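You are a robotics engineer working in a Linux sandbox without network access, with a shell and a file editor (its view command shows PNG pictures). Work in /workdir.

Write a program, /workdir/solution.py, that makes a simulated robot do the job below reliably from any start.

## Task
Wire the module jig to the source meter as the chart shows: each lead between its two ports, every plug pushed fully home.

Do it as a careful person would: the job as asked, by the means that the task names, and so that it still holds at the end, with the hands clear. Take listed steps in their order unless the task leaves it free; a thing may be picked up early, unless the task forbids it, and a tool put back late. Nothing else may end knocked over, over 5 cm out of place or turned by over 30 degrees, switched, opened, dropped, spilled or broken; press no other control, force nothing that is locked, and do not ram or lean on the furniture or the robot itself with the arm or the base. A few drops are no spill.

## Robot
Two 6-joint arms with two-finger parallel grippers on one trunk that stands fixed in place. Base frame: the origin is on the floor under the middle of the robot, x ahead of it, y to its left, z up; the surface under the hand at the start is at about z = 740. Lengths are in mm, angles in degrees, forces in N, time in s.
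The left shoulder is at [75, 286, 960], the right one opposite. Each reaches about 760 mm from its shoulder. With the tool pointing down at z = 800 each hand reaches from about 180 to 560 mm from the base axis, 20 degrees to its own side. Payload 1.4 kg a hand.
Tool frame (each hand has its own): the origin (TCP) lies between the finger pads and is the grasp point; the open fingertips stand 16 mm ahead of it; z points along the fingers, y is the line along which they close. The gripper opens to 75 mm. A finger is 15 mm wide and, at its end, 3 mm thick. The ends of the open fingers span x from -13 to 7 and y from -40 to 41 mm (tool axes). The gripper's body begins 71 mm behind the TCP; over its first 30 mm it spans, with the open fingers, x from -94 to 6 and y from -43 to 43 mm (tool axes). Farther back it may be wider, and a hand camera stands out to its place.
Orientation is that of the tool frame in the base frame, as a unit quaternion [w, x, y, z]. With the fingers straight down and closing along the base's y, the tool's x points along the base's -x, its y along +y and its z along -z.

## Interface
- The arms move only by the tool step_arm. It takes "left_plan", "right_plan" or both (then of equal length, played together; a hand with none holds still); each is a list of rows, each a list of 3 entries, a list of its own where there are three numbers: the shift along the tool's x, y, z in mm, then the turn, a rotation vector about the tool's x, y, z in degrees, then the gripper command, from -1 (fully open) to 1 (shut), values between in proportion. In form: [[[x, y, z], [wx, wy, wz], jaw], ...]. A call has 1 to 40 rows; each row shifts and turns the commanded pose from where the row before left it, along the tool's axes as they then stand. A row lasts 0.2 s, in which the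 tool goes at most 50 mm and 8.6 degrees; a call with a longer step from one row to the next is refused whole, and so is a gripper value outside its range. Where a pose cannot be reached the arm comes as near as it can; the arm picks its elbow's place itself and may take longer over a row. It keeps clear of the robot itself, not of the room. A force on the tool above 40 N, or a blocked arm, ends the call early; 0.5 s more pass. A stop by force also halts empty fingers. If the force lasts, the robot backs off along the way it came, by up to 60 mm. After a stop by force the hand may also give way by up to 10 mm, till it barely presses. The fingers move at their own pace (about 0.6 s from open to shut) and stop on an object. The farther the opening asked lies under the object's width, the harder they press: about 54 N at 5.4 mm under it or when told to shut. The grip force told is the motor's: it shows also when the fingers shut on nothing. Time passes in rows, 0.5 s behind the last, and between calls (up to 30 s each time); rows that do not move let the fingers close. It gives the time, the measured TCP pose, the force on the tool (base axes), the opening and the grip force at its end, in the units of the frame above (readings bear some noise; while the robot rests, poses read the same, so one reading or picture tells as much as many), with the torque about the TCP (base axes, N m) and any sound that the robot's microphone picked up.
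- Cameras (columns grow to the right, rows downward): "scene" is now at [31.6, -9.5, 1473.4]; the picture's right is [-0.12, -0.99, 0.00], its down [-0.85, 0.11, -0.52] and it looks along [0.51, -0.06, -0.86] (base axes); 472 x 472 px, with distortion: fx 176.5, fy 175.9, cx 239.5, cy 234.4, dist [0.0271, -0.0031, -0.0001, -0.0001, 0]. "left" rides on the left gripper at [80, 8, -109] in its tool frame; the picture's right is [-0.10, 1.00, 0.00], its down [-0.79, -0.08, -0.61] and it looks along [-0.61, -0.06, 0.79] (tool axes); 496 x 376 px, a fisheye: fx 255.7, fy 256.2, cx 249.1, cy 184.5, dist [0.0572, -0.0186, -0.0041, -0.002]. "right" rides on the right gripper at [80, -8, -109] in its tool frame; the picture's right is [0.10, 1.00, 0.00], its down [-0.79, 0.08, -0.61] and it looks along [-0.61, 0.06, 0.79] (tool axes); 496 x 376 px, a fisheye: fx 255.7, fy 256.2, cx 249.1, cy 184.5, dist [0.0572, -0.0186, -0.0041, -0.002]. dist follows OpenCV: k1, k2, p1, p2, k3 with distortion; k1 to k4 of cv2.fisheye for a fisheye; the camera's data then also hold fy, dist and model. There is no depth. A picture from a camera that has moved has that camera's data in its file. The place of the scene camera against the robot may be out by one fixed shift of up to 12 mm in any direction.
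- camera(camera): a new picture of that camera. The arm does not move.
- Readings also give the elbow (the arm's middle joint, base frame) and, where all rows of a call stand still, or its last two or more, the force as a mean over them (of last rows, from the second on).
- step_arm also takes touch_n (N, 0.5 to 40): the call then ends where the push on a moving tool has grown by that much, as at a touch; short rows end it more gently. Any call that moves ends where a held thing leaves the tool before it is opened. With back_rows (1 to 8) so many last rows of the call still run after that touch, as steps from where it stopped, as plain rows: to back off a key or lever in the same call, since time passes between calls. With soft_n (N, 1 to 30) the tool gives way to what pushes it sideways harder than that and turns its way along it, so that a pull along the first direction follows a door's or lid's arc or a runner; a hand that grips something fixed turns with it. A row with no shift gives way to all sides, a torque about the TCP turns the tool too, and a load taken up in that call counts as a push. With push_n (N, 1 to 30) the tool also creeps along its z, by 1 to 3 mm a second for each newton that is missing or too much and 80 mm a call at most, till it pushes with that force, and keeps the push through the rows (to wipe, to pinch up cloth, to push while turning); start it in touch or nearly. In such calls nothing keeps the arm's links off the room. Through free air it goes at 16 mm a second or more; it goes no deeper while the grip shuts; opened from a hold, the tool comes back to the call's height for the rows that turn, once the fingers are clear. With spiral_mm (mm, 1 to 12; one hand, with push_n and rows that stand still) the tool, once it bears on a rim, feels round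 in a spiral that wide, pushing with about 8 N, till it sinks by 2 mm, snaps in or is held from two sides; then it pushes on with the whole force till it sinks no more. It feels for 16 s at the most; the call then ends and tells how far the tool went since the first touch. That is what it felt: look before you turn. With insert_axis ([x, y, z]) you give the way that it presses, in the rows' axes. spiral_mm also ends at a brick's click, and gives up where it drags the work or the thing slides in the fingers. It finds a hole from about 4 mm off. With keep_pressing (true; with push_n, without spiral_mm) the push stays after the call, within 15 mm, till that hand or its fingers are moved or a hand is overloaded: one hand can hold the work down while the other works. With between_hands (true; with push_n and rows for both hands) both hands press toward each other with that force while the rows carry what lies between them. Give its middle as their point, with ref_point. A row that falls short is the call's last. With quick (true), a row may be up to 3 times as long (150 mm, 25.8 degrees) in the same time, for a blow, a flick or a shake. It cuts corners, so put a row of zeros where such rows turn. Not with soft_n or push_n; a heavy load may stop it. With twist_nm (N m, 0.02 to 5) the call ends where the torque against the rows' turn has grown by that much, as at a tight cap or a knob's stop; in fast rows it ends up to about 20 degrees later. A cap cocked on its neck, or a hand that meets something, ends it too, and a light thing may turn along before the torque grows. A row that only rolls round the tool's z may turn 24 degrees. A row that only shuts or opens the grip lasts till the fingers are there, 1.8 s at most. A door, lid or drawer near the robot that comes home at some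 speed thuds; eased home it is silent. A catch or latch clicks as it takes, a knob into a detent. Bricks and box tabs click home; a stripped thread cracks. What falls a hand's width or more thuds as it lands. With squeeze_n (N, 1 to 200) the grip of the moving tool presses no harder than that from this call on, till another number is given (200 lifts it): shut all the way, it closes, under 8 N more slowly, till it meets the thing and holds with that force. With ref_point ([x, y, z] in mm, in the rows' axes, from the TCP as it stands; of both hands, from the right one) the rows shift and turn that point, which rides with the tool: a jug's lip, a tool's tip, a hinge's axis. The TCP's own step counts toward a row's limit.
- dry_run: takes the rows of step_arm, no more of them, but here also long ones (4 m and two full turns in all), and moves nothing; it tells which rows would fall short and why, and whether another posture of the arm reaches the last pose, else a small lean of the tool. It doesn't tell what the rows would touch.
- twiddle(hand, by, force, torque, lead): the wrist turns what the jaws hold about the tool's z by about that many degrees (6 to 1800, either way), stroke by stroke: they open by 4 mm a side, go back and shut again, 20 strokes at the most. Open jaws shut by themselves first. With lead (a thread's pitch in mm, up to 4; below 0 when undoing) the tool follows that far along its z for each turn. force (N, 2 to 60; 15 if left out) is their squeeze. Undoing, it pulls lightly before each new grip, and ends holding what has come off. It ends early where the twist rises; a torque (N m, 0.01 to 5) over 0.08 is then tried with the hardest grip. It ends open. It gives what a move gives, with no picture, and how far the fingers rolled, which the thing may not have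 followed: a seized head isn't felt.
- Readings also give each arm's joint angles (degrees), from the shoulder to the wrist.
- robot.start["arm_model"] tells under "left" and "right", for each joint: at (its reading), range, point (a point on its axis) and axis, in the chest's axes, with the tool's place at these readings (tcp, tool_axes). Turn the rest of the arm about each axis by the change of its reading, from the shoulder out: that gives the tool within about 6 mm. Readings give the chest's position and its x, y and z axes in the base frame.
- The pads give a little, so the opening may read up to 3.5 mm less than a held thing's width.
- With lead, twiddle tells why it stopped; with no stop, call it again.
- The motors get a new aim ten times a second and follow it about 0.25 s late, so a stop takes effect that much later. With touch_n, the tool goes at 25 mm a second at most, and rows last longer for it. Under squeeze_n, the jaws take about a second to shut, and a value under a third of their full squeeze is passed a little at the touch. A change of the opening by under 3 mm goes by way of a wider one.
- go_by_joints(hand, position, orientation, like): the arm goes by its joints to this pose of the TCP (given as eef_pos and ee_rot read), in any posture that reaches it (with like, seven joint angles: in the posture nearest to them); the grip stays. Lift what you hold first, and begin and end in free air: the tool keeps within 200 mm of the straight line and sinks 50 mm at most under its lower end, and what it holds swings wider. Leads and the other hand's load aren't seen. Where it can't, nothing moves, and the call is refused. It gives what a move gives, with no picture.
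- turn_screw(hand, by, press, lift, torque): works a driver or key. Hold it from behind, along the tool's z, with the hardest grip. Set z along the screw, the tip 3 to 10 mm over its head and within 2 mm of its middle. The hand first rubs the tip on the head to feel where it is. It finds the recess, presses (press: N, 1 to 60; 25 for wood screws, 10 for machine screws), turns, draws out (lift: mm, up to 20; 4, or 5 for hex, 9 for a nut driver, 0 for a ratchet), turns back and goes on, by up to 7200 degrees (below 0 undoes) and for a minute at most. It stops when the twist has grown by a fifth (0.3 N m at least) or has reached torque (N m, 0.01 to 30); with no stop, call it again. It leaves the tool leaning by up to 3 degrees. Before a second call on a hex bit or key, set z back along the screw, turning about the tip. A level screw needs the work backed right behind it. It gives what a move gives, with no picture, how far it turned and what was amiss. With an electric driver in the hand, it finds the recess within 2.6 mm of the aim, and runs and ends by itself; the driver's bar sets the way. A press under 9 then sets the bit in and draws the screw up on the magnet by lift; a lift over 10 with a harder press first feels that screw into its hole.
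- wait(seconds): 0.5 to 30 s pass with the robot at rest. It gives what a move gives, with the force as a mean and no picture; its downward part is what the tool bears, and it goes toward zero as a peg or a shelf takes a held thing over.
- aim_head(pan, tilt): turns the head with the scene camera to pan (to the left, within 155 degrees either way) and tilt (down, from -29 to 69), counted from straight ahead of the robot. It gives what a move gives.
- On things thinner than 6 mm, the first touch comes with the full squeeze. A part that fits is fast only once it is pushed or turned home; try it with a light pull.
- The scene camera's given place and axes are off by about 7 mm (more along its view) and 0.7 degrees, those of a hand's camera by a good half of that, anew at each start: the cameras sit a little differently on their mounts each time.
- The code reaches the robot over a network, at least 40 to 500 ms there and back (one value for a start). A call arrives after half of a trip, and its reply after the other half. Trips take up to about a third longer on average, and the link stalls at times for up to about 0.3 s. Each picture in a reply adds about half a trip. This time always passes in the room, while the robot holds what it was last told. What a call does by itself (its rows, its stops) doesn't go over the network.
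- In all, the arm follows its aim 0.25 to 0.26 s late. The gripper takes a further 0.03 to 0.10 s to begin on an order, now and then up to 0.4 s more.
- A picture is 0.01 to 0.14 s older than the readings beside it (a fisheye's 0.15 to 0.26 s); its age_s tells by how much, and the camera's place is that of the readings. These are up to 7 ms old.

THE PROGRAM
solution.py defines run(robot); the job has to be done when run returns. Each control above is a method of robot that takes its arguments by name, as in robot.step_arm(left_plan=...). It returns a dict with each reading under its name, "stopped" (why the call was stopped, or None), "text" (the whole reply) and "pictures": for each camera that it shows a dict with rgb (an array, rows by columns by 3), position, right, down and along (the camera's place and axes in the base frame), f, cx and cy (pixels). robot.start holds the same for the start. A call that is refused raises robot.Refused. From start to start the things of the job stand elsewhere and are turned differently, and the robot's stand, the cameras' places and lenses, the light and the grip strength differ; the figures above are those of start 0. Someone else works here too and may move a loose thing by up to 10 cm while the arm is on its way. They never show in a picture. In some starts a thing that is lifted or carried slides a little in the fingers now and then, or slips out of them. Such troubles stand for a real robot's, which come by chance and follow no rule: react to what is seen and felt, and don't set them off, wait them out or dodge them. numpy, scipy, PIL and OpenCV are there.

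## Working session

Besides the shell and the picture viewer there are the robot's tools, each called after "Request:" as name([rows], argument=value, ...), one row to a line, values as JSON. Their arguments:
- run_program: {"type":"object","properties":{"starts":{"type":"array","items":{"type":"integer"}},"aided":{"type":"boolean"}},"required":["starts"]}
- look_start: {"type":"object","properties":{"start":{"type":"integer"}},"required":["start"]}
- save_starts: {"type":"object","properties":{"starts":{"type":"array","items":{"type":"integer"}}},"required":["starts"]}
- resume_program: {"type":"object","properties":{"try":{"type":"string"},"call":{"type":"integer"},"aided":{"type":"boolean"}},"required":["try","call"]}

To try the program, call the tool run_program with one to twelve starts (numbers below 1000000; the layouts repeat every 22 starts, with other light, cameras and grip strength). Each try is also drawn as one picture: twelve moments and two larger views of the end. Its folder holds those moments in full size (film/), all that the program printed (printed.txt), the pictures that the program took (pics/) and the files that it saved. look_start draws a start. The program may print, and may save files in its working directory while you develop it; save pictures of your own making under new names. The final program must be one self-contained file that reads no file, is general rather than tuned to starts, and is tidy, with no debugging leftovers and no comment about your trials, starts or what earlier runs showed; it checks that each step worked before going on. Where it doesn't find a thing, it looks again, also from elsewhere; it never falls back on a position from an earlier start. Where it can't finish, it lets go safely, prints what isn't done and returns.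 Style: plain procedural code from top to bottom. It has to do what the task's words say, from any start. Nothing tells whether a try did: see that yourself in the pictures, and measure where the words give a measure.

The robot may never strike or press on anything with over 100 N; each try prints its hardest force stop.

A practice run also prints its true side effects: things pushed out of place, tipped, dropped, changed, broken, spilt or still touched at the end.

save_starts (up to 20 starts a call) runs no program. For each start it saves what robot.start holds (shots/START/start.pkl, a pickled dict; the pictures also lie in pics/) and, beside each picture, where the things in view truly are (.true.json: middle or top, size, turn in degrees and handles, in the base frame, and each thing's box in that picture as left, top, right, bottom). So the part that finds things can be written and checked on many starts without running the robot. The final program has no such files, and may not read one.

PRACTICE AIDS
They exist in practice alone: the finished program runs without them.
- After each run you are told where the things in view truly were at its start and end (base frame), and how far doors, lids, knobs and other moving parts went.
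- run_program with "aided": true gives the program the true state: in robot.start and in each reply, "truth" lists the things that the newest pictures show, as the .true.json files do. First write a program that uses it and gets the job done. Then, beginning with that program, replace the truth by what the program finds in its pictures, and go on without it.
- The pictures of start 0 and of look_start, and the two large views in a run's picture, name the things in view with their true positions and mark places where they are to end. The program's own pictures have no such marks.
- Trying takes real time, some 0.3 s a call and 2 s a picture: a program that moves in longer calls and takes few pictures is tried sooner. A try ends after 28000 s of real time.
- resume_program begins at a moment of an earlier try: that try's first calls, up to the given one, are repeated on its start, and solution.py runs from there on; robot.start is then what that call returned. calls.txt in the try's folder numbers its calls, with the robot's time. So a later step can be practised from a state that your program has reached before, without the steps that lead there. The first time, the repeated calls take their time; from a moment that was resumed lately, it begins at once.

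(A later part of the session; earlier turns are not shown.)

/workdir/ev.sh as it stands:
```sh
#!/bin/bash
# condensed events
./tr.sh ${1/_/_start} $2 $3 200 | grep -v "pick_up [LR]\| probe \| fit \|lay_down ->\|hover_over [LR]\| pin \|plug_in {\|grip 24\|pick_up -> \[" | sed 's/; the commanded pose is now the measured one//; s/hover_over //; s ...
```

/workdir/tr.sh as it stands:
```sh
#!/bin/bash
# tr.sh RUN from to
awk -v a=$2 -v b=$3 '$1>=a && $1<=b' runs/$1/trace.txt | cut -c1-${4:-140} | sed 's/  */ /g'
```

```bash
cd /workdir && sed -n 1,360p src/e_task.py
```

```text
from d_chart import *
# ---------------------------------------------------------------- surveying the table

BOX = np.array([(0, -112, -56), (135, 112, 27)])
BENCH_X, BENCH_Y = (-255, 60), 330          # the bench, from a box: along its x, and outward


def seated(arm, colour, depth=18.):
    """Pose of a plug whose pin is that deep in its socket."""
    return chain(arm['box'], (SOCKETS[arm['ports'][colour]] + [depth - 34, 0, 0], np.eye(3)))


def outward(arm, place):
    """How far a place lies to the side of the box's middle, away from the other box."""
    return SIDE[arm['hand']] * into_frame(arm['box'], place[:3])[1]


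def from_face(arm, place):
    return -into_frame(arm['box'], place[:3])[0]


def lane(arm, colour):
    return outward(arm, seated(arm, colour)[0])


def lookout(arm, variant=0):
    x, y, z, yaw, pitch = ((-200, 45, 175, 0, 10), (-130, 110, 130, -12, 2), (-130, 10, 130, 12, 2))[variant % 3]
    side = SIDE[arm['hand']]
    return chain(arm['box'], ([x, y * side, z], tool_turn(yaw * side, pitch)))


def rise(arm, height=880):
    pose = tool_pose(arm)
    return shifted(pose, UP * max(height - pose[0][2], 0))


def tool_heading(pose):
    return wrap(heading(pose[1][:, 1]) - 90)


def swing(arm, goal):
    """Goes over everything on the table to the pose, the hand turning by way of straight ahead."""
    start = rise(arm)
    above = np.r_[goal[0][:2], 880], goal[1]
    halfway = (start[0] + above[0]) / 2, tool_turn((tool_heading(start) + tool_heading(goal)) / 2, 25)
    return move(arm, start, halfway, above, goal)


def go_to_lookout(arm, variant=0):
    goal = lookout(arm, variant)
    if np.linalg.norm(tool_pose(arm)[0] - goal[0]) > 20:
        if tool_pose(arm)[0][2] < 840:
            move(arm, rise(arm, 850), exact=False)
        move(arm, rise(arm), goal, opening=26)


def learn_table_colour(arm):
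    go_to_lookout(arm)
    view = look(arm)
    spots = from_frame(arm['box'], grid(np.arange(-200, -40, 5), np.arange(-150, 150, 5), [TABLE_Z - SOCKET_Z]))
    arm['table'] = np.median(sample(view['rgb'], project(view, spots)).reshape(-1, 3), 0)


def boxes(arm, arms):
    """Both boxes as blocks (frame, low corner, high corner). An arm knows the other's box less exactly."""
    return [(a['box'], *(BOX + (a is not arm) * np.array([(-20, -8, 0), (20, 8, 0)]))) for a in arms]


def look_at_table(arm, arms):
    """A view in which the boxes and the plugs in them are masked."""
    view = look(arm)
    solids = [from_frame(frame, block((low[0], y, low[2]), (high[0], y + 16, high[2])))
              for frame, low, high in boxes(arm, arms) for y in range(low[1], high[1], 16)]
    solids += [from_frame(seated(a, c), PLUG_SOLIDS[0] * (1.1 if a is arm else 2.5)) for a in arms for c in a['filled']]
    solids = [s for s in solids if into_frame(view['camera'], s)[:, 2].min() > 0]
    view['open'] &= grow(cover(view, solids), 2) == 0
    return view


def survey(arms, variant):
    """Looks at the table from both hands and gives the loose plugs, each with the arm whose box it is for."""
    seen = {colour: [] for colour in COLOURS if any(colour not in arm['filled'] for arm in arms)}
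    for arm in arms:
        go_to_lookout(arm, variant)
    for arm in arms:
        rest(arm)
        view = arm['overview'] = look_at_table(arm, arms)
        x, y, side = *arm['box'][0][:2], SIDE[arm['hand']]
        for colour in seen:
            for score, place in find_plugs(view, colour, x + np.array(BENCH_X), sorted([y - 240 * side, y + BENCH_Y * side])):
                support = edge_support(view, colour, lying(place))
                if (score > .45 and support > .4 and bare_around(view, lying(place)) > .35 and from_face(arm, place) < 250
                        and not any(c == colour and apart(p, place) < 25 for a in arms for c, p in a['in vain'])):
                    seen[colour].append((score + support - abs(place[1] - view['camera'][0][1]) / 1000, place, arm))
    plugs = []
    for colour in seen:
        waiting, places = [arm for arm in arms if colour not in arm['filled']], []
        seen[colour].sort(key=lambda sighting: -sighting[0])
        for _, place, _ in seen[colour]:
            if len(places) < len(waiting) and all(apart(place, p) > 70 for p in places):
                places.append(place)
        places.sort(key=lambda p: -p[1])
        if len(places) == 1:
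            waiting.sort(key=lambda arm: abs(arm['box'][0][1] - places[0][1]))
        for arm, place in zip(waiting, places):
            own = [p for _, p, viewer in seen[colour] if viewer is arm and apart(place, p) < 45]
            plugs.append({'colour': colour, 'arm': arm, 'place': (own + [place])[0]})
    return plugs


# ---------------------------------------------------------------- choosing a grasp

REAR = -9.


def make_grasps():
    """Ways to take a lying plug, the best first. 'along' is where on the plug the fingertips come down.

    Only a grip at the rear keeps the fingers off the box when the plug is home; the others serve to lay it elsewhere.
    Fingers that come down askew do so at the middle, lest they squeeze the plug out, and slide back once it has turned.
    """
    grasps = []
    for yaw, pitch, roll in itertools.product(range(-30, 31, 10), (32, 26, 20, 12), range(-30, 31, 10)):
        way = {'yaw': yaw, 'pitch': pitch, 'roll': roll, 'shut': 7}
        cost = abs(yaw) + 1.3 * (32 - pitch) + abs(roll) * (.7 + abs(roll) / 30 + abs(yaw) / 25)
        along, wider = REAR if abs(yaw) < 15 else 2, .25 * abs(yaw)
        grasps += [dict(way, kind='rear', along=along, opening=26 + wider, cost=cost),
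                   dict(way, kind='rear', along=along, opening=20 + wider, cost=cost + 25),
                   dict(way, kind='front', along=9, opening=21 + wider, cost=cost + 100),
                   dict(way, kind='reversed', along=-2, opening=22 + wider, cost=cost + 120, yaw=yaw + 180)]
        if abs(yaw) < 15:
            grasps.append(dict(way, kind='cone', along=-24, opening=17, cost=cost + 130, shut=4.5))
    both_fingers_low = [grasp for grasp in grasps if grasp['opening'] * abs(np.sin(np.radians(grasp['roll']))) < 13.2]
    return sorted(both_fingers_low, key=lambda grasp: grasp['cost'])


GRASPS = make_grasps()
CABLE_GRASPS = [dict(grasp, along=0, shut=3) for grasp in GRASPS if grasp['kind'] == 'cone' and abs(grasp['roll']) < 15]


@functools.lru_cache(None)
def gripper_points(opening):
    fingers = [np.linspace(s[:4], s[4:], 6).reshape(-1, 3) for s in finger_solids(opening)]
    sides = [np.linspace(f[1::4], f[3::4], 7).reshape(-1, 3) for f in fingers]
    body = grid(np.linspace(-94, 14, 10), [-46, 0, 46], [-110, -62]).reshape(-1, 3)
    camera = grid([62, 80, 98], [-24, -8, 8, 24], [-130, -110, -92]).reshape(-1, 3)
    return np.vstack(fingers + sides + [body, camera])


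def plug_block(pose):
    return pose, (-28, -7, -7), (16, 7, 7)


def filled_block(arm, colour, tail=40):
    return seated(arm, colour), (-tail, -7, -8), (16, 7, 7)


def obstacles(arm, arms):
    """The boxes, the wall on the left and the plugs that are in place."""
    wall = arms[0]['box'], (-900, BENCH_Y - 10, -900), (900, 900, 900)
    return boxes(arm, arms) + [wall] + [filled_block(a, c) for a in arms for c in a['filled']]


def clear(pose, opening, blocks, margin):
    points = from_frame(pose, gripper_points(opening))
    for frame, low, high in blocks:
        local = into_frame(frame, points)
        if np.linalg.norm(local - np.clip(local, low, high), axis=1).min() < margin:
            return False
    return True


def grasp_pose(place, grasp, height=0.):
    """Tool pose over a lying plug, the lower fingertip that high above the plug's underside."""
    turn = tool_turn(place[3] + grasp['yaw'], grasp['pitch'], grasp['roll'])
    half = grasp['opening'] / 2 + 1
    lowest = (block((-5, -half, 16), (5, half, 16)) @ turn[2]).min()
    position = from_frame(lying(place), [grasp['along'], 0, 0]) - turn @ (FINGERTIP - [0, 0, 1])
    return np.r_[position[:2], place[2] - 7 + height - lowest], turn


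def first_possible(grasps, arm, arms, place, neighbours):
    """The first of the grasps that the arm reaches without touching a box or another plug, or None."""
    if outward(arm, place) < -240:
        return None
    blocks, near = obstacles(arm, arms), [plug_block(lying(p)) for p in neighbours if apart(p, place) < 90]
    for grasp in grasps:
        pose, opening = grasp_pose(place, grasp), grasp['opening']
        margin = 5 if grasp['kind'] == 'rear' else 2.5
        if (all(clear(shifted(pose, height * UP), opening, blocks, margin) for height in (0, 25, 50))
                and clear(pose, opening, near, 1) and reachable(arm, pose)):
            return grasp
    return None


def choose_grasp(plug, arms, place, neighbours):
    """The best grasp for a plug, or None. One that has given trouble is taken in another way."""
    arm, colour = plug['arm'], plug['colour']
    wanted = {4: 'front', 8: 'cone', 12: 'reversed'}.get(arm['tries'][colour])
    untried = [grasp for grasp in GRASPS if (colour, grasp) not in arm['failed grasps']]
    return first_possible(sorted(untried, key=lambda grasp: grasp['kind'] != wanted), arm, arms, place, neighbours)


# ---------------------------------------------------------------- picking up and laying down

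def in_hand(hold):
    """Pose of a held plug in the tool frame, from its place beside the fingertips and its pitch."""
    turn = tool_turn(0, hold[3]).T
    return FINGERTIP + turn @ hold[:3], turn


def measure_hold(view, colour, hold):
    """How a plug that has just been lifted lies in the fingers; it may have moved as they closed."""
    def pose_of(values):
        return chain(view['tool'], in_hand(values))

    def merit(values):
        plug = pose_of(values)
        return edge_support(view, colour, plug) + .5 * match(view, colour, plug) - .01 * min(abs(values[3] - hold[3]), 6)

    guesses = [hold + [along, 0, 0, pitch] for along in (-12, -6, 0, 6) for pitch in (-9, 0, 9)]
    return max((fit_edges([view], colour, pose_of, guess, guess, (5, .5, 1, 3)) for guess in guesses), key=merit)


def hover_over(arm, arms, plug, neighbours):
    """Looks at a plug from close above. Gives its place, the grasp for it and the view; or None if it has gone."""
    place = plug['place']
    hover = shifted(grasp_pose(place, plug['grasp'], 62), -8 * arm['box'][1][:, 0])
    if not move(arm, rise(arm), shifted(hover, 50 * UP), hover, opening=28):
        return None
    view = look_at_table(arm, arms)
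    for score, found in find_plugs(view, plug['colour'], place[0] + [-50, 50], place[1] + [-50, 50], place[3])[:1]:
        grasp = choose_grasp(plug, arms, found, [p + (found - place) * [1, 1, 0, 0] for p in neighbours])
        if score > .45 and grasp:
            if abs(wrap(found[3] + grasp['yaw'] - place[3] - plug['grasp']['yaw'])) > 35:
                swing(arm, grasp_pose(found, grasp, 62))
            return found, grasp, view
    return None


def come_down(arm, arms, colour, place, grasp, first_view):
    """Steers the open fingers down around a lying plug by sight. Gives the plug's place, or None."""
    if not move(arm, grasp_pose(place, grasp, 20), opening=grasp['opening']):
        return None
    view = look_at_table(arm, arms)
    place = refit(view, colour, place, (8, 8, .2, 5))
    place = fit_edges([first_view, view], colour, lying, place, place, (8, 8, 3, 5))
    place[2] = max(place[2], TABLE_Z + 6.5)
    place = fit_edges([view], colour, lying, place, place, (5, 5, .05, 1))
    if match(view, colour, lying(place)) < .45:
        return None
    via = [grasp_pose(place, grasp, 16)]
    for _ in range(3):
        if not move(arm, *via, grasp_pose(place, grasp, -2), speed=6):
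            return None
        view = look_at_table(arm, arms)
        place = refit(view, colour, place, (4, 4, .1, 4))
        miss = (grasp_pose(place, grasp)[0] - view['tool'][0]) @ lying(place)[1]
        if abs(miss[0]) < 5 and abs(miss[1]) < 4 and miss[2] > -7:
            break
        via = [shifted(tool_pose(arm), 4 * UP), grasp_pose(place, grasp, 3 - min(miss[2], 0))]
    return place


def cage(arm, place, grasp):
    """Closes the fingers till they all but touch the plug; higher up if a cable gets in between."""
    for height in (5, 8, None):
        grip(arm, 15.2)
        if arm['reply'][arm['hand'] + '_finger_force'] < 5:
            return True
        grip(arm, grasp['opening'])
        if height is None or not move(arm, grasp_pose(place, grasp, height)):
            return False


def pick_up(arm, arms, colour, place, grasp, first_view):
    """Grips a lying plug and lifts it. Gives how it is held, or None."""
    place = come_down(arm, arms, colour, place, grasp, first_view)
    if place is None or not cage(arm, place, grasp):
        return None
    if grasp['kind'] == 'rear' and grasp['along'] != REAR:
        place = refit(look_at_table(arm, arms), colour, place + [0, 0, 0, .8 * grasp['yaw']], (5, 5, .1, 8))
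        slide = REAR - into_frame(lying(place), from_frame(tool_pose(arm), FINGERTIP))[0]
        move(arm, shifted(tool_pose(arm), slide * lying(place)[1][:, 0]))
    grip(arm, grasp['shut'])
    tool = tool_pose(arm)
    if not move(arm, shifted(tool, 25 * UP), speed=12, exact=False) or not holding(arm):
        return None
    if width(arm) > 14.6:
        move(arm, tool, speed=10)
        return None
    tips = into_frame(lying(place), from_frame(tool, FINGERTIP))
    hold = np.array([-tips[0], 0, min(-tips[2], 4.3), heading(-tool[1][2, ::-2])])
    return measure_hold(look(arm), colour, hold) if grasp['kind'] == 'rear' else hold


def holding(arm):
    return width(arm) > arm['opening'] + 1


def let_go(arm):
    grip(arm, float(np.clip(width(arm) + 11, 18, 32)))
    pose = tool_pose(arm)
    move(arm, shifted(pose, 30 * UP + 8 * pose[1][:, 0]), speed=12, exact=False)


def lay_down(arm, hold, spot):
    """Sets the held plug on the table at the spot. It comes in backward, to shed any cable that lies across it."""
    def tool_at(yaw, ahead=0, above=0):
        return chain(chain(lying((*spot[:3], yaw)), ([ahead, 0, above], np.eye(3))), invert(in_hand(hold)))

    yaw = next((a for a in np.linspace(wrap(spot[3]), 0, 8) if reachable(arm, tool_at(a))), 0)
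    back = shifted(tool_pose(arm), -30 * arm['box'][1][:, 0])
    halfway = (back[0] + tool_at(yaw, 0, 35)[0]) / 2, tool_at((yaw + tool_heading(back)) / 2)[1]
    move(arm, back, halfway, tool_at(yaw, 30, 35), tool_at(yaw, 30, 7), tool_at(yaw, 0, 2), speed=20)


def cable_to_take(arm, arms, colour, neighbours):
    """The outermost stretch of a lead that lies by itself and within reach, with the grasp for it; or None."""
    x, y, side = *arm['box'][0][:2], SIDE[arm['hand']]
    places = find_cable(arm['overview'], colour, (x - 220, x - 10), sorted([y - 200 * side, y + 280 * side]))
    for place in sorted(places, key=lambda p: -outward(arm, p)):
        place[3] -= 180 * (abs(place[3] - 35 * side) > 90)
        grasp = first_possible(CABLE_GRASPS, arm, arms, place + [0, 0, 5, 0], neighbours)
        if grasp:
            return place + [0, 0, 5, 0], grasp
    return None


def pick_up_cable(arm, arms, colour, place, grasp):
    """Steers the fingers down around a cable by sight and holds it lightly. Gives whether it is held."""
    if not swing(arm, grasp_pose(place, grasp, 62)):
        return False
    for heights in ((20,), (14, -5)):
        found = find_cable(look_at_table(arm, arms), colour, place[0] + [-45, 45], place[1] + [-45, 45])
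        if not found:
            return False
        line = min(found, key=lambda p: apart(p, place))
        along = np.clip(into_frame(lying(line), place[:3])[0], -10, 10)
        place = np.r_[from_frame(lying(line), [along, 0, 5]), place[3] + wrap(2 * (line[3] - place[3])) / 2]
        if not move(arm, *(grasp_pose(place, grasp, height) for height in heights), opening=grasp['opening'], speed=10):
            return False
    grip(arm, grasp['shut'])
    return width(arm) < 12


def hoist(arm, anchor):
    """Lifts the held cable till its plug swings free and lays it on the open table, going no farther from the anchor."""
    tips = from_frame(tool_pose(arm), FINGERTIP)
    reach, anchor = max(np.linalg.norm(tips - anchor), 220), into_frame(arm['box'], anchor)
    turn, way = tool_turn(tool_heading(tool_pose(arm)) / 2, 20), [shifted(tool_pose(arm), 70 * UP)]
    for x, z in ((-95, 115), (-165, -48)):
        y = anchor[1] + SIDE[arm['hand']] * np.sqrt(reach ** 2 - (x - anchor[0]) ** 2 - z ** 2)
        way.append((from_frame(arm['box'], [x, y, z]) - turn @ FINGERTIP, turn))
    move(arm, *way, speed=12)


# ---------------------------------------------------------------- plugging in

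def detail(face, valid):
```

```bash
cd /workdir && sed -n 361,700p src/e_task.py
```

```text
    """The fine contrast of a picture of a box's face."""
    logs, weight = np.log(face.min(2) + 8), valid.astype(np.float32)
    return np.clip(blur(logs, 1) - blur(logs * weight, 6) / (blur(weight, 6) + 1e-3), -.25, .25) * weight


def socket_drift(arm, view, colour, plug, known_drift=(0, 0, 0)):
    """How far the face, around the socket, appears from where the arm's readings put it (box frame)."""
    plugs = [plug] + [seated(arm, c) for c in arm['filled']]
    hidden = grow(~view['open'] | cover(view, [from_frame(p, s) for p in plugs for s in PLUG_SOLIDS]), 2)
    pixels = project(view, from_frame(arm['box'], grid([0], FACE_YS, FACE_ZS)))
    near = np.exp(-((grid(FACE_YS, FACE_ZS) - SOCKETS[arm['ports'][colour], 1:]) ** 2).sum(-1) / (2 * 45 ** 2))
    valid = sample(1 - hidden, pixels) > .9
    seen = detail(sample(view['rgb'], pixels), valid)
    known = np.pad(detail(arm['face'], np.ones_like(valid)), 20)
    weight = (near * valid).astype(np.float32)
    score = cv2.matchTemplate(known, seen * weight, cv2.TM_CCORR) / np.sqrt(
        abs(cv2.matchTemplate(known ** 2, weight, cv2.TM_CCORR)) * (seen ** 2 * weight).sum() + 1e-6)
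    cell = np.unravel_index(score.argmax(), score.shape)
    return np.r_[0, (20 - np.array(cell)) / 2] if score.max() > .35 else np.array(known_drift, float)


def next_probe(misses):
    """The likeliest place of the hole, given the places where the pin met the rim."""
    spots = grid([0], np.arange(-4, 4.1, .5), np.arange(-7, 7.1, .5)).reshape(-1, 3)
    chance = np.exp(-((spots[:, 1:] / [1.4, 2.4]) ** 2).sum(1) / 2)
    for miss in misses:
        chance *= 1 - .85 * np.exp(-(np.linalg.norm((spots - miss)[:, 1:], axis=1) / 1.7) ** 4)
    return spots[chance.argmax()]


def holding_well(arm, hold):
    return 12 < width(arm) < 14.6 and 0 < hold[0] < 18 and hold[2] > -9 and 10 < hold[3] < 40


def tool_for(job, depth, aside=(0, 0, 0)):
    """Tool pose that has the pin of the held plug that deep in its socket and that far off the socket's axis."""
    arm = job['arm']
    plug = shifted(seated(arm, job['colour'], depth), arm['box'][1] @ (job['drift'] + aside))
    return chain(plug, invert(in_hand(job['hold'])))


def pin(job):
    """Where the tip of the pin is, from the mouth of its socket (box frame)."""
    arm = job['arm']
    tip = from_frame(chain(tool_pose(arm), in_hand(job['hold'])), [34, 0, 0])
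    return into_frame(arm['box'], tip) - SOCKETS[arm['ports'][job['colour']]] - job['drift']


def sight(job, carried=False):
    """Looks how the plug lies in the fingers and where the socket is. A plug that was carried may have slid."""
    def pose_of(values):
        return chain(view['tool'], in_hand(values))

    view, colour, hold = look(job['arm']), job['colour'], job['hold']
    job['hold'] = fit_edges([view], colour, pose_of, hold, hold, (.5, .2, .2, .5))
    if carried:
        slid = refit(view, colour, hold, (8, .5, 3, 8), pose_of)
        if match(view, colour, pose_of(slid)) > max(match(view, colour, pose_of(job['hold'])) + .2, .65):
            job['hold'] = slid
    job['drift'] = socket_drift(job['arm'], view, colour, pose_of(job['hold']), job['drift'])


def push(job, depth, forces, aside=(0, 0, 0)):
    """Pushes along the socket with one force after the other. Gives whether the plug snapped home."""
    arm = job['arm']
    snaps = arm['heard']['snap']
    follow(arm, [push_command(arm, tool_for(job, depth, aside), force * arm['box'][1][:, 0]) for force in forces])
    return arm['heard']['snap'] > snaps


def push_till_snap(job, aside=(0, 0, 0)):
    """Pushes harder, as long as the pin is well in and the plug still in the fingers."""
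    return any(least < pin(job)[0] < 26 and holding(job['arm'])
               and push(job, 18, (8, 11, 14, 16, force, force, force, force, 12, 6, 2, 0), aside)
               for force, least in ((18, 7), (24, 11)))


def draw_back(job, aside=(0, 0, 0)):
    for force in (6, 12, 18, 25):
        if pin(job)[0] > 8:
            push(job, 8, (-force / 2, -force, -force, -force / 2, 0), aside)
    return move(job['arm'], tool_for(job, -10))


def plug_in(job):
    """Brings the held plug to its socket and pushes it in. Gives 'home', 'part way', 'missed' or 'snagged'."""
    arm = job['arm']
    way = rise(arm, 850), shifted(tool_for(job, -50), 45 * UP), shifted(tool_for(job, -30), 25 * UP), tool_for(job, -24)
    if not move(arm, *way):
        return 'snagged'
    sight(job, carried=True)
    misses, trim = [], np.array([0, 0, .8])
    while len(misses) < 5 and holding_well(arm, job['hold']):
        aside = next_probe(misses)
        for depth in (-5, 3, 3.5, 4):
            if not move(arm, tool_for(job, depth, aside + trim)) or np.linalg.norm((pin(job) - aside)[1:]) > 14:
                return 'snagged'
            sight(job)
            error = (aside - pin(job)) * [0, 1, 1]
            if depth > 0 and (np.linalg.norm(error) < 1.5 or pin(job)[0] > 2.5):
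                break
            trim = np.clip(trim + .5 * error * (depth > 0), -6, 6)
        misses.append(pin(job) * [0, 1, 1])
        if push(job, 6, (1, 2, 3, 3), aside) or push(job, 10, (3, 5, 7, 8, 8), aside) or push_till_snap(job, aside):
            return 'home'
        if holding(arm) and pin(job)[0] > 12 and np.linalg.norm((pin(job) - aside)[1:]) < 4:
            return 'part way'
        if not draw_back(job, aside):
            break
    return 'missed'


def new_job(arm, colour):
    return {'arm': arm, 'colour': colour, 'drift': np.zeros(3), 'hold': np.array([10, 0, 3, 32.])}


def grip_in_socket(job, depth):
    """Grips a plug that sits about that deep in its socket. Gives whether there is one."""
    arm, pose = job['arm'], tool_for(job, depth)
    for ahead in (0, 3):
        goal = shifted(pose, ahead * (arm['box'][1][:, 0] - UP))
        if move(arm, rise(arm, 850), shifted(goal, 45 * UP), goal, opening=32, speed=20):
            grip(arm, 7)
            if 12 < width(arm) < 16:
                job['hold'][[0, 2]] += np.clip(([depth, 0, 0] - pin(job))[[0, 2]], -6, 6)
                return True
        let_go(arm)
    return False


def push_home(job):
    """Pushes on a plug that may be part way in. Gives whether it snapped home; one that did not is drawn out."""
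    if not grip_in_socket(job, 14):
        return False
    if push_till_snap(job):
        return True
    draw_back(job)
    return False


def press(arm, colour):
    """Presses a plug once more, since a tug on its lead can draw it out a little. Gives whether it is there and firm."""
    for _ in range(3):
        job = new_job(arm, colour)
        if not grip_in_socket(job, 17):
            return False
        push(job, 18, (4, 8, 12, 16, 20, 20, 20, 20, 12, 6, 2, 0))
        firm = holding(arm) and pin(job)[0] < 20
        let_go(arm)
        if firm:
            return True
    return False


def press_all(arm):
    arm['filled'] = [colour for colour in arm['filled'] if press(arm, colour)]
    go_to_lookout(arm)


# ---------------------------------------------------------------- the job

ROUNDS = 60


def anchor(arm, arms, colour):
    """Where the lead leaves, or will leave, its plug in the other box."""
    return next(seated(a, colour, -10)[0] for a in arms if a is not arm)


def neighbours_of(plug, plugs):
    return [p['place'] for p in plugs if p is not plug]


def free_spot(plug, plugs, arms, near=None):
    """A bare place within the lead's reach, a little outward of the plug's socket or else near a given place."""
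    arm, colour = plug['arm'], plug['colour']
    side, end, view = SIDE[arm['hand']], anchor(arm, arms, colour), arm['overview']
    local = grid(np.arange(-190, -55, 5), side * (lane(arm, colour) + np.arange(-80, 120, 10)), [TABLE_Z + 7 - SOCKET_Z])
    spots = from_frame(arm['box'], local.reshape(-1, 3))
    cost = abs(apart(spots.T, end) - 440) + .5 * abs(local[..., 0].ravel() + 120) if near is None else apart(spots.T, near)
    beds = spots[:, None] + grid(np.arange(-14, 15, 2), np.arange(-30, 31, 10), [-5]).reshape(-1, 3)
    cost += 200 * (1 - sample(np.maximum(view['bare'], .8 * ~view['open']), project(view, beds)).mean(1))
    end = next((p['place'][:3] for p in plugs if p is not plug and p['colour'] == colour), end)
    ways = (end - spots) / np.linalg.norm(end - spots, axis=1)[:, None]
    for place, x in itertools.product((p['place'] for p in plugs if p['colour'] != colour), (-20, 0, 25)):
        offsets = from_frame(lying(place), [x, 0, 0]) - spots
        beside = offsets - np.clip((offsets * ways).sum(1), -34, 200)[:, None] * ways
        cost += 60 * ramp(np.linalg.norm(beside, axis=1), 38, 5)
    return np.r_[spots[cost.argmin()], 80 * side]


def plug_in_the_way(plug, plugs, arms):
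    """A plug that has to be laid elsewhere first, or None: it crowds this one, or lies where this one's lead will hang."""
    arm = plug['arm']
    for other in sorted(plugs, key=lambda p: outward(arm, p['place'])):
        if other is plug or other['arm'] is not arm or arm['moved'][other['colour']] > 1:
            continue
        margin = 45 if from_face(arm, other['place']) < 125 else 15
        if (outward(arm, other['place']) < lane(arm, plug['colour']) + margin
                or not plug['grasp'] and apart(plug['place'], other['place']) < 60):
            other['grasp'] = choose_grasp(other, arms, other['place'], neighbours_of(other, plugs))
            if other['grasp']:
                return other
    return None


def put_away(job, home, spot):
    """Lets go of a plug: in its socket if it is home, else at the spot on the table."""
    arm = job['arm']
    if home:
        arm['filled'].append(job['colour'])
    elif job['hold'] is not None and holding(arm):
        lay_down(arm, job['hold'], spot)
    let_go(arm)


def make_room(arm, arms, place):
    """Moves the other hand aside if the place is near it."""
    for other in arms:
        if other is not arm and outward(arm, place) < -70:
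            move(other, shifted(lookout(other), [0, 120 * SIDE[other['hand']], 0]), exact=False)


def serve(plug, plugs, arms, to_socket):
    """Takes a plug to its socket or, where that fails or is not wanted yet, to a better place on the table."""
    arm, colour = plug['arm'], plug['colour']
    make_room(arm, arms, plug['place'])
    seen = hover_over(arm, arms, plug, neighbours_of(plug, plugs))
    if seen is None:
        arm['in vain'].append((colour, plug['place']))
        return
    (place, grasp, view), job, outcome = seen, new_job(arm, colour), 'missed'
    job['hold'] = pick_up(arm, arms, colour, place, grasp, view)
    arm['failed grasps'] = arm['failed grasps'] + [(colour, grasp)] if job['hold'] is None else []
    if job['hold'] is not None and to_socket and grasp['kind'] == 'rear' and holding_well(arm, job['hold']):
        outcome = plug_in(job)
    if outcome == 'part way':
        let_go(arm)
        job = new_job(arm, colour)
        outcome = 'home' if push_home(job) else 'missed'
    spot = free_spot(plug, plugs, arms, near=place if outcome == 'snagged' else None)
    put_away(job, outcome == 'home', spot + [0, 0, 0, 180 * (grasp['kind'] == 'reversed')])


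def fetch_by_cable(arm, arms, colour, plugs):
    """Draws a plug that is hidden or out of the fingers' reach onto the open table by its cable."""
    for variant in range(3):
        go_to_lookout(arm, variant + arm['tries'][colour])
        arm['overview'] = look_at_table(arm, arms)
        stretch = cable_to_take(arm, arms, colour, [p['place'] for p in plugs])
        if stretch:
            make_room(arm, arms, stretch[0])
            if pick_up_cable(arm, arms, colour, *stretch):
                hoist(arm, anchor(arm, arms, colour))
            let_go(arm)
            break
    arm['in vain'].clear()


def work_on(arm, arms, colour):
    """Does the next thing that brings one plug nearer to being home."""
    for variant in range(3):
        plugs = survey(arms, variant)
        plug = next((p for p in plugs if p['arm'] is arm and p['colour'] == colour), None)
        if plug:
            break
    if plug:
        plug['grasp'] = choose_grasp(plug, arms, plug['place'], neighbours_of(plug, plugs))
        other = plug_in_the_way(plug, plugs, arms)
        if other:
            serve(other, plugs, arms, to_socket=False)
            arm['moved'][other['colour']] += 1
            return
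    else:
        job = new_job(arm, colour)
        put_away(job, push_home(job), free_spot(job, plugs, arms))
    if plug and plug['grasp'] and arm['tries'][colour] not in (6, 10, 14):
        serve(plug, plugs, arms, to_socket=True)
    elif colour not in arm['filled']:
        fetch_by_cable(arm, arms, colour, plugs)
    arm['tries'][colour] += 1


def not_home(arms):
    return [(arm, colour) for arm in arms for colour in COLOURS if colour not in arm['filled']]


def wire(arms):
    """Plugs in one plug after the other, till a last press finds them all home.

    The boxes are filled from their inner sockets outward, so that no lead has to be carried round one that is in place.
    """
    for _ in range(ROUNDS):
        arm, colour = min(not_home(arms), key=lambda end: lane(*end) + 50 * (end[0]['tries'][end[1]] // 8))
        work_on(arm, arms, colour)
        if sum(arm['heard'].pop('pop', 0) for arm in arms) or not not_home(arms):
            for arm in arms:
                press_all(arm)
        if not not_home(arms):
            return


def get_ready(arms):
    """Calibrates both arms on their boxes and reads which socket each lead belongs in. Gives whether that worked."""
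    left, right = arms
    for arm in arms:
        move(arm, (np.array([280, 290 * SIDE[arm['hand']], 990]), tool_turn(0, 10)), exact=False)
    for arm in arms:
        if not (calibrate_camera(arm) and calibrate_arm(arm)):
            return False
        learn_table_colour(arm)
    left['ports'], right['ports'] = read_meter(left), read_chart(left, right)
    return right['ports'] is not None


def run(robot):
    arms = [new_arm(robot, hand) for hand in HANDS]
    if not get_ready(arms):
        print('Not done: the boxes or the chart could not be made out, so no lead was plugged in.')
        return
    wire(arms)
    for arm in arms:
        go_to_lookout(arm)
    for arm, colour in not_home(arms):
        print(f"Not done: the {colour} lead is not home in the {'meter' if arm['hand'] == 'left' else 'jig'}.")
```

```bash
cd /workdir && grep '!!' runs/022_*/trace.txt | grep -v "None \['heard: snap'\]" | cut -c1-170; ./ev.sh 022_114 275 460
```

```text
runs/022_start110/trace.txt:183  !! stopped in row 4 (right hand): the held thing left the tool; the commanded pose is now the measured one []
runs/022_start114/trace.txt:160  !! stopped in row 4 (right hand): the held thing left the tool; the commanded pose is now the measured one []
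runs/022_start114/trace.txt:601  !! stopped in row 18 (right hand): the force on the tool passed its limit at 61 N (the readings are from after the stop); the commanded p
runs/022_start126/trace.txt:58  !! stopped in row 5 (right hand): the held thing left the tool; the commanded pose is now the measured one []
runs/022_start126/trace.txt:321  !! stopped in row 4 (left hand): the held thing left the tool; the commanded pose is now the measured one []
276 push 3 [6.3 -0.6 0.7] [-6.0 -0.1 -1.2]
277 push 8 [14.9 0.5 2.0] [-10.5 1.1 -2.0]
278 !! None ['heard: snap']
278 push 18 [18.6 -1.1 0.7] [0.9 -1.8 1.5]
278 plug_in -> home
286 survey l-red[405,279,80] r-blu[448,-281,267] r-bla[473,-244,187]
288 -> ([472.7 -241.3 747.2 178.6] {180 32 0 7 reversed -2 22.00 120.00} #288)
293 grip 15.20 18.80 29.30
294 grip 22.00 21.90 0.00
296 grip 15.20 19.20 29.80
297 grip 22.00 22.00 0.00
299 grip 15.20 19.20 29.30
300 grip 22.00 22.00 0.10
300 pick_up -> None
301 grip 32.00 32.10 0.10
308 survey l-red[404,279,80] r-blu[449,-281,267] r-bla[474,-242,187]
310 -> ([448.2 -283.8 746.9 266.9] {0 32 0 7 rear -9.00 26.00 0.00} #310)
315 grip 15.20 15.20 0.30
316 grip 7 13.70 50.30
318 hold [11.5 -0.1 3.5 30.6] 0.72 None
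325 push 3 [7.3 1.1 0.0] [-5.9 0.6 -1.2]
326 push 8 [14.9 0.9 1.0] [-10.5 -1.0 -2.3]
327 !! None ['heard: snap']
327 push 18 [19.5 1.2 -0.2] [-1.8 0.2 1.4]
327 plug_in -> home
335 survey l-red[404,282,89] r-bla[477,-250,196]
337 -> None
343 survey l-red[404,282,89]
349 survey l-red[404,282,88]
355 survey l-red[404,283,88]
355 push_home {R black [0.0 0.0 0.0] [10.0 0.0 3.0 32.0]} t=665
357 grip 7 6.30 0.00
358 grip 18.00 18.20 0.10
361 grip 7 6.50 0.00
362 grip 18.00 18.40 0.20
363 push_home -> False
364 grip 29.40 29.40 0.10
368 pick_up_cable R black [477.1 -98.1 747.0 -50.0] {0 32 0 3 cone 0 17 130.00} t=694
374 grip 3 5.10 14.00
374 pick_up_cable -> True
374 hoist R [484.0 113.8 796.0] t=708
376 hoist -> None
377 grip 18.00 17.70 0.10
385 survey l-red[407,249,102] r-bla[471,-244,245]
387 -> None
393 survey l-red[407,248,102]
399 survey l-red[407,247,102] r-bla[414,-74,283]
402 -> None
409 survey l-red[407,248,102]
415 survey l-red[407,248,102]
421 survey l-red[407,249,102]
421 push_home {R black [0.0 0.0 0.0] [10.0 0.0 3.0 32.0]} t=811
423 grip 7 6.70 0.10
424 grip 18.00 17.70 0.10
427 grip 7 7.40 0.10
428 grip 18.40 18.40 0.00
429 push_home -> False
430 grip 29.40 29.40 0.10
433 pick_up_cable R black [466.1 -137.1 747.0 0.0] {0 32 0 3 cone 0 17 130.00} t=837
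439 grip 3 3.20 3.80
439 pick_up_cable -> True
439 hoist R [484.0 113.8 796.0] t=856
441 hoist -> None
442 grip 18.00 18.20 0.00
450 survey l-red[409,246,105] r-bla[458,-190,292]
452 -> None
458 survey l-red[408,246,104]
```

```bash
cd /workdir && ./ev.sh 022_114 450 900 | grep -v "grip \|hoist\|push_home" ; cat mv.py lg.py; python mv.py 022_114:337,387,402,452
```

```text
450 survey l-red[409,246,105] r-bla[458,-190,292]
452 -> None
458 survey l-red[408,246,104]
464 survey l-red[408,245,105]
470 survey l-red[408,246,105]
483 pick_up_cable R black [388.1 -118.1 747.0 10.0] {0 32 0 3 cone 0 17 130.00} t=953
489 pick_up_cable -> True
500 survey l-red[410,247,104] r-bla[449,-191,254]
502 -> None
508 survey l-red[410,247,105]
510 -> ([408.6 247.8 747.3 105.4] {-10 32 0 7 rear -9.00 28.50 10.00} #510)
518 hold [10.6 0.2 4.2 29.5] 0.70 None
527 push 3 [6.4 -0.5 0.8] [-6.2 0.5 -1.3]
528 push 8 [14.3 0.2 2.0] [-9.3 1.7 -2.3]
529 !! None ['heard: snap']
529 push 18 [18.8 -0.7 0.5] [-1.2 -0.5 3.2]
529 plug_in -> home
537 survey
543 survey
549 survey
564 pick_up_cable R black [408.1 -96.1 747.0 -30.0] {0 32 0 3 cone 0 17 130.00} t=1124
571 pick_up_cable -> True
582 survey
588 survey r-bla[455,-179,239]
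590 -> ([456.6 -186.3 746.8 243.1] {30 12 10 7 rear 2 33.50 78.33} #590)
600 hold [-4.2 -0.2 0.6 17.0] 0.66 None
600 lay_down R [-4.2 -0.2 0.6 17.0] [420.2 -324.3 746.6 -80.0] t=1209
601 !!  18 (right hand): the force on the tool passed its limit at 61 N (the readings are from after the stop)
610 survey r-bla[448,-297,261]
612 pick_up_cable R black [458.1 -238.1 747.0 -80.0] {0 32 10 3 cone 0 17 140.33} t=1234
618 pick_up_cable -> True
628 survey r-bla[430,-239,337]
630 -> ([430.5 -239.5 746.8 336.8] {0 32 0 7 rear -9.00 26.00 0.00} #630)
642 hold [19.5 0.3 3.1 29.1] 0.86 None
642 lay_down R [19.5 0.3 3.1 29.1] [420.2 -324.3 746.6 -80.0] t=1296
651 survey r-bla[417,-306,287]
653 -> ([416.6 -309.1 746.8 288.1] {170 32 0 7 reversed -2 24.50 130.00} #653)
664 lay_down R [21.8 0.0 1.5 36.4] [445.2 -324.7 746.6 100.0] t=1342
673 survey r-bla[440,-316,295]
675 -> ([441.9 -317.9 746.8 294.9] {0 32 0 7 rear -9.00 26.00 0.00} #675)
687 hold [21.3 -0.1 3.8 31.3] 0.87 None
687 lay_down R [21.3 -0.1 3.8 31.3] [415.2 -324.3 746.6 -80.0] t=1387
696 survey r-bla[412,-304,287]
698 pick_up_cable R black [400.1 -250.1 747.0 -90.0] {0 32 0 3 cone 0 17 130.00} t=1411
704 pick_up_cable -> True
714 survey r-bla[434,-254,338]
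716 -> ([435.6 -255.6 746.8 337.7] {0 32 0 7 rear -9.00 26.00 0.00} #716)
727 pick_up -> None
735 survey r-bla[447,-242,337]
737 -> ([448.1 -244.3 746.8 336.9] {0 26 0 7 rear -9.00 26.00 7.80} #737)
748 pick_up -> None
756 survey r-bla[450,-239,343]
758 -> ([451.2 -240.7 746.8 341.2] {-10 32 0 7 rear -9.00 28.50 10.00} #758)
769 pick_up -> None
777 survey r-bla[459,-228,163]
779 -> ([460.2 -230.9 746.9 344.3] {10 32 0 7 rear -9.00 28.50 10.00} #779)
790 pick_up -> None
798 survey r-bla[467,-228,346]
800 -> ([467.7 -228.1 746.9 -13.3] {0 32 10 7 rear -9.00 26.00 10.33} #800)
811 pick_up -> None
819 survey r-bla[477,-227,-14]
821 -> ([474.2 -227.5 746.8 -10.9] {-10 32 10 7 rear -9.00 28.50 24.33} #821)
832 pick_up -> None
840 survey r-bla[499,-210,6]
841 pick_up_cable R black [435.1 -207.1 747.0 -30.0] {0 32 0 3 cone 0 17 130.00} t=1669
847 pick_up_cable -> True
from lg import *
# mv.py run:n,n run:n ...  full views from several runs
ims=[];labs=[]
for a in sys.argv[1:]:
    run,ns=a.split(':'); L=log(run.replace('_','_start'))
    for n in ns.split(','):
        n=min(L['V'],key=lambda m:abs(m-int(n))); v=full(L['V'][n]); P=[e[2] for e in L['ev'] if e[0]==n][-1:]
        ims.append(crop(v,P,1,(130,366,50,446))); labs.append('%s:%d'%(run[4:],n))
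sheet(ims,cols=4,labels=labs)
import pickle,glob,sys
from prog import *
from tools import sheet
np.set_printoptions(precision=1,suppress=True,linewidth=220)
def log(run):
    L=pickle.load(open(f'runs/{run}/log.pkl','rb')); F=sorted([f for f in glob.glob(f'runs/{run}/pics/*.png') if '/000_' not in f and 'scene' not in f],key=lambda f:int(f.split('/')[-1].split('_')[0]))
    for v,f in zip(L['views'],F[-len(L['views']):]): v['file']=f
    L['V']={v['n']:v for v in L['views']}
    return L
def full(v):
    v=dict(v,rgb=cv2.imread(v['file'])[:,:,::-1].copy()); v['open']=open_pixels(v)
    if v['table'] is not None: v.update(colour_maps(v,v['table']))
    return v
def outline(im,v,plug,col=(255,0,255),k=1):
    for s in PLUG_SOLIDS:
        cv2.polylines(im,[cv2.convexHull(np.round(((project(v,from_frame(plug,s))+.5)*k-.5)*16).astype(np.int32))],True,col,1,cv2.LINE_AA,4)
def crop(v,plugs=(),k=2,box=(150,270,190,310)):
    im=cv2.resize(v['rgb'],None,fx=k,fy=k,interpolation=cv2.INTER_CUBIC)
    for P,c in zip(plugs,[(255,0,255),(0,255,255)]*9): outline(im,v,P,c,k=k)
    return im[::-1,::-1][int(box[0]*k):int(box[1]*k),int(box[2]*k):int(box[3]*k)]
def hand_crop(v,P=(),k=3):
    c=project(v,from_frame(v['tool'],FINGERTIP)); r,q=int(375-c[1]),int(495-c[0])
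    return crop(v,P,k,(r-50,r+25,q-22,q+22))
def true_plug(L,v,near):
    P=[t for t in v['truth'] or [] if t['name'].endswith('plug')]
    b=L['arms'][v['hand']]['box'][0]; s=SIDE[v['hand']]
    sh=b-[min((491,541),key=lambda x:abs(x-b[0]-8)),min(np.array([-67,-17,33])+170*s,key=lambda y:abs(y-b[1])),b[2]]
    t=min(P,key=lambda t:np.linalg.norm(t['centre']+sh-near)); return t['name'].split()[0],t['centre']+sh,t['tilt']
if __name__=='__main__':
    L=log(sys.argv[1]); mode=sys.argv[2]; ims=[]; ns=[min(L['V'],key=lambda m:abs(m-int(n))) for n in sys.argv[3:]]
    for n in ns:
        v=full(L['V'][n]); P=[e[2] for e in L['ev'] if e[0]==n][-1:]
        ims.append(crop(v,P,2.5) if mode=='c' else crop(v,P,1,(100,376,0,496)))
    sheet(ims,cols=5 if mode=='c' else 3,labels=ns)
```

View /workdir/tmp/a.png

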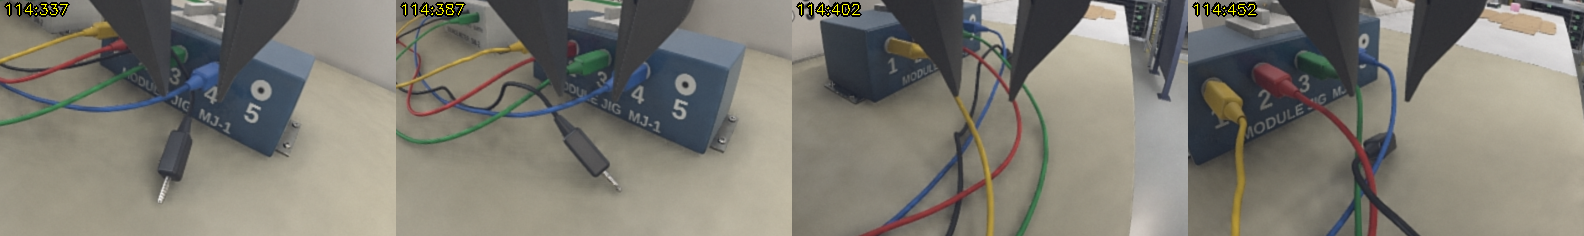

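```bash
cd /workdir && ./tr.sh 022_start114 588 604 170; ./tr.sh 022_start114 628 644 170; ./tr.sh 022_start114 714 730 170;  python mv.py 022_114:590,594,600,604,630,634,642,687,716,718,722,726
```

```text
588 survey r-bla[455,-179,239]
588 hover_over R {black R [454.7 -179.3 747.0 239.5] {30 12 10 7 rear 2 33.50 78.33}} t=1184
590 hover_over -> ([456.6 -186.3 746.8 243.1] {30 12 10 7 rear 2 33.50 78.33} #590)
590 pick_up R black [456.6 -186.3 746.8 243.1] {30 12 10 7 rear 2 33.50 78.33} #590 t=1192
592 fit 1 [459.8 -188.2 746.8 230.3] 0.74 tipz 762.43
592 fit 2 [459.2 -185.1 749.6 229.3] 0.73 tipz 762.43
592 fit 1 [459.0 -185.5 749.6 229.6] 0.72 tipz 762.43
594 fit 1 [462.2 -182.4 749.6 227.7] 0.50 tipz 746.35
595 grip 15.20 15.40 0.40
596 fit 1 [456.3 -182.5 749.6 247.2] 0.55 tipz 746.01
598 grip 7 13.50 50.20
600 hold [-4.2 -0.2 0.6 17.0] 0.66 None
600 pick_up -> [-4.2 -0.2 0.6 17.0]
600 lay_down R [-4.2 -0.2 0.6 17.0] [420.2 -324.3 746.6 -80.0] t=1209
601 !! stopped in row 18 (right hand): the force on the tool passed its limit at 61 N (the readings are from after the stop); the commanded pose is now the measured on [
601 lay_down -> None
602 grip 24.50 24.50 0.00
628 survey r-bla[430,-239,337]
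628 hover_over R {black R [429.6 -238.6 747.0 337.2] {0 32 0 7 rear -9.00 26.00 0.00}} t=1273
630 hover_over -> ([430.5 -239.5 746.8 336.8] {0 32 0 7 rear -9.00 26.00 0.00} #630)
630 pick_up R black [430.5 -239.5 746.8 336.8] {0 32 0 7 rear -9.00 26.00 0.00} #630 t=1279
632 fit 1 [429.8 -239.6 746.8 336.4] 0.88 tipz 763.14
632 fit 2 [431.5 -240.0 745.8 336.8] 0.89 tipz 763.14
632 fit 1 [430.2 -239.7 746.5 336.5] 0.88 tipz 763.14
634 fit 1 [430.0 -239.4 746.5 337.1] 0.94 tipz 740.17
636 fit 1 [430.0 -238.7 746.5 337.0] 0.93 tipz 740.15
638 fit 1 [431.5 -235.8 746.5 336.9] 0.93 tipz 740.66
639 grip 15.20 15.40 0.00
640 grip 7 13.50 49.20
642 hold [19.5 0.3 3.1 29.1] 0.86 None
642 pick_up -> [19.5 0.3 3.1 29.1]
642 lay_down R [19.5 0.3 3.1 29.1] [420.2 -324.3 746.6 -80.0] t=1296
643 lay_down -> None
644 grip 24.50 24.50 0.10
714 survey r-bla[434,-254,338]
714 hover_over R {black R [434.3 -253.9 747.0 338.2] {0 32 0 7 rear -9.00 26.00 0.00}} t=1450
716 hover_over -> ([435.6 -255.6 746.8 337.7] {0 32 0 7 rear -9.00 26.00 0.00} #716)
716 pick_up R black [435.6 -255.6 746.8 337.7] {0 32 0 7 rear -9.00 26.00 0.00} #716 t=1456
718 fit 1 [436.2 -255.6 746.8 337.5] 0.89 tipz 763.17
718 fit 2 [436.2 -255.7 746.6 337.5] 0.88 tipz 763.17
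718 fit 1 [436.5 -255.7 746.6 337.5] 0.89 tipz 763.17
720 fit 1 [435.8 -256.2 746.5 337.2] 0.89 tipz 750.98
722 fit 1 [437.3 -257.4 746.5 336.8] 0.88 tipz 749.77
724 fit 1 [439.0 -256.4 746.5 336.8] 0.91 tipz 749.08
725 grip 15.20 15.60 0.10
726 grip 7 7.20 0.00
727 pick_up -> None
728 grip 18.20 18.20 0.20
```

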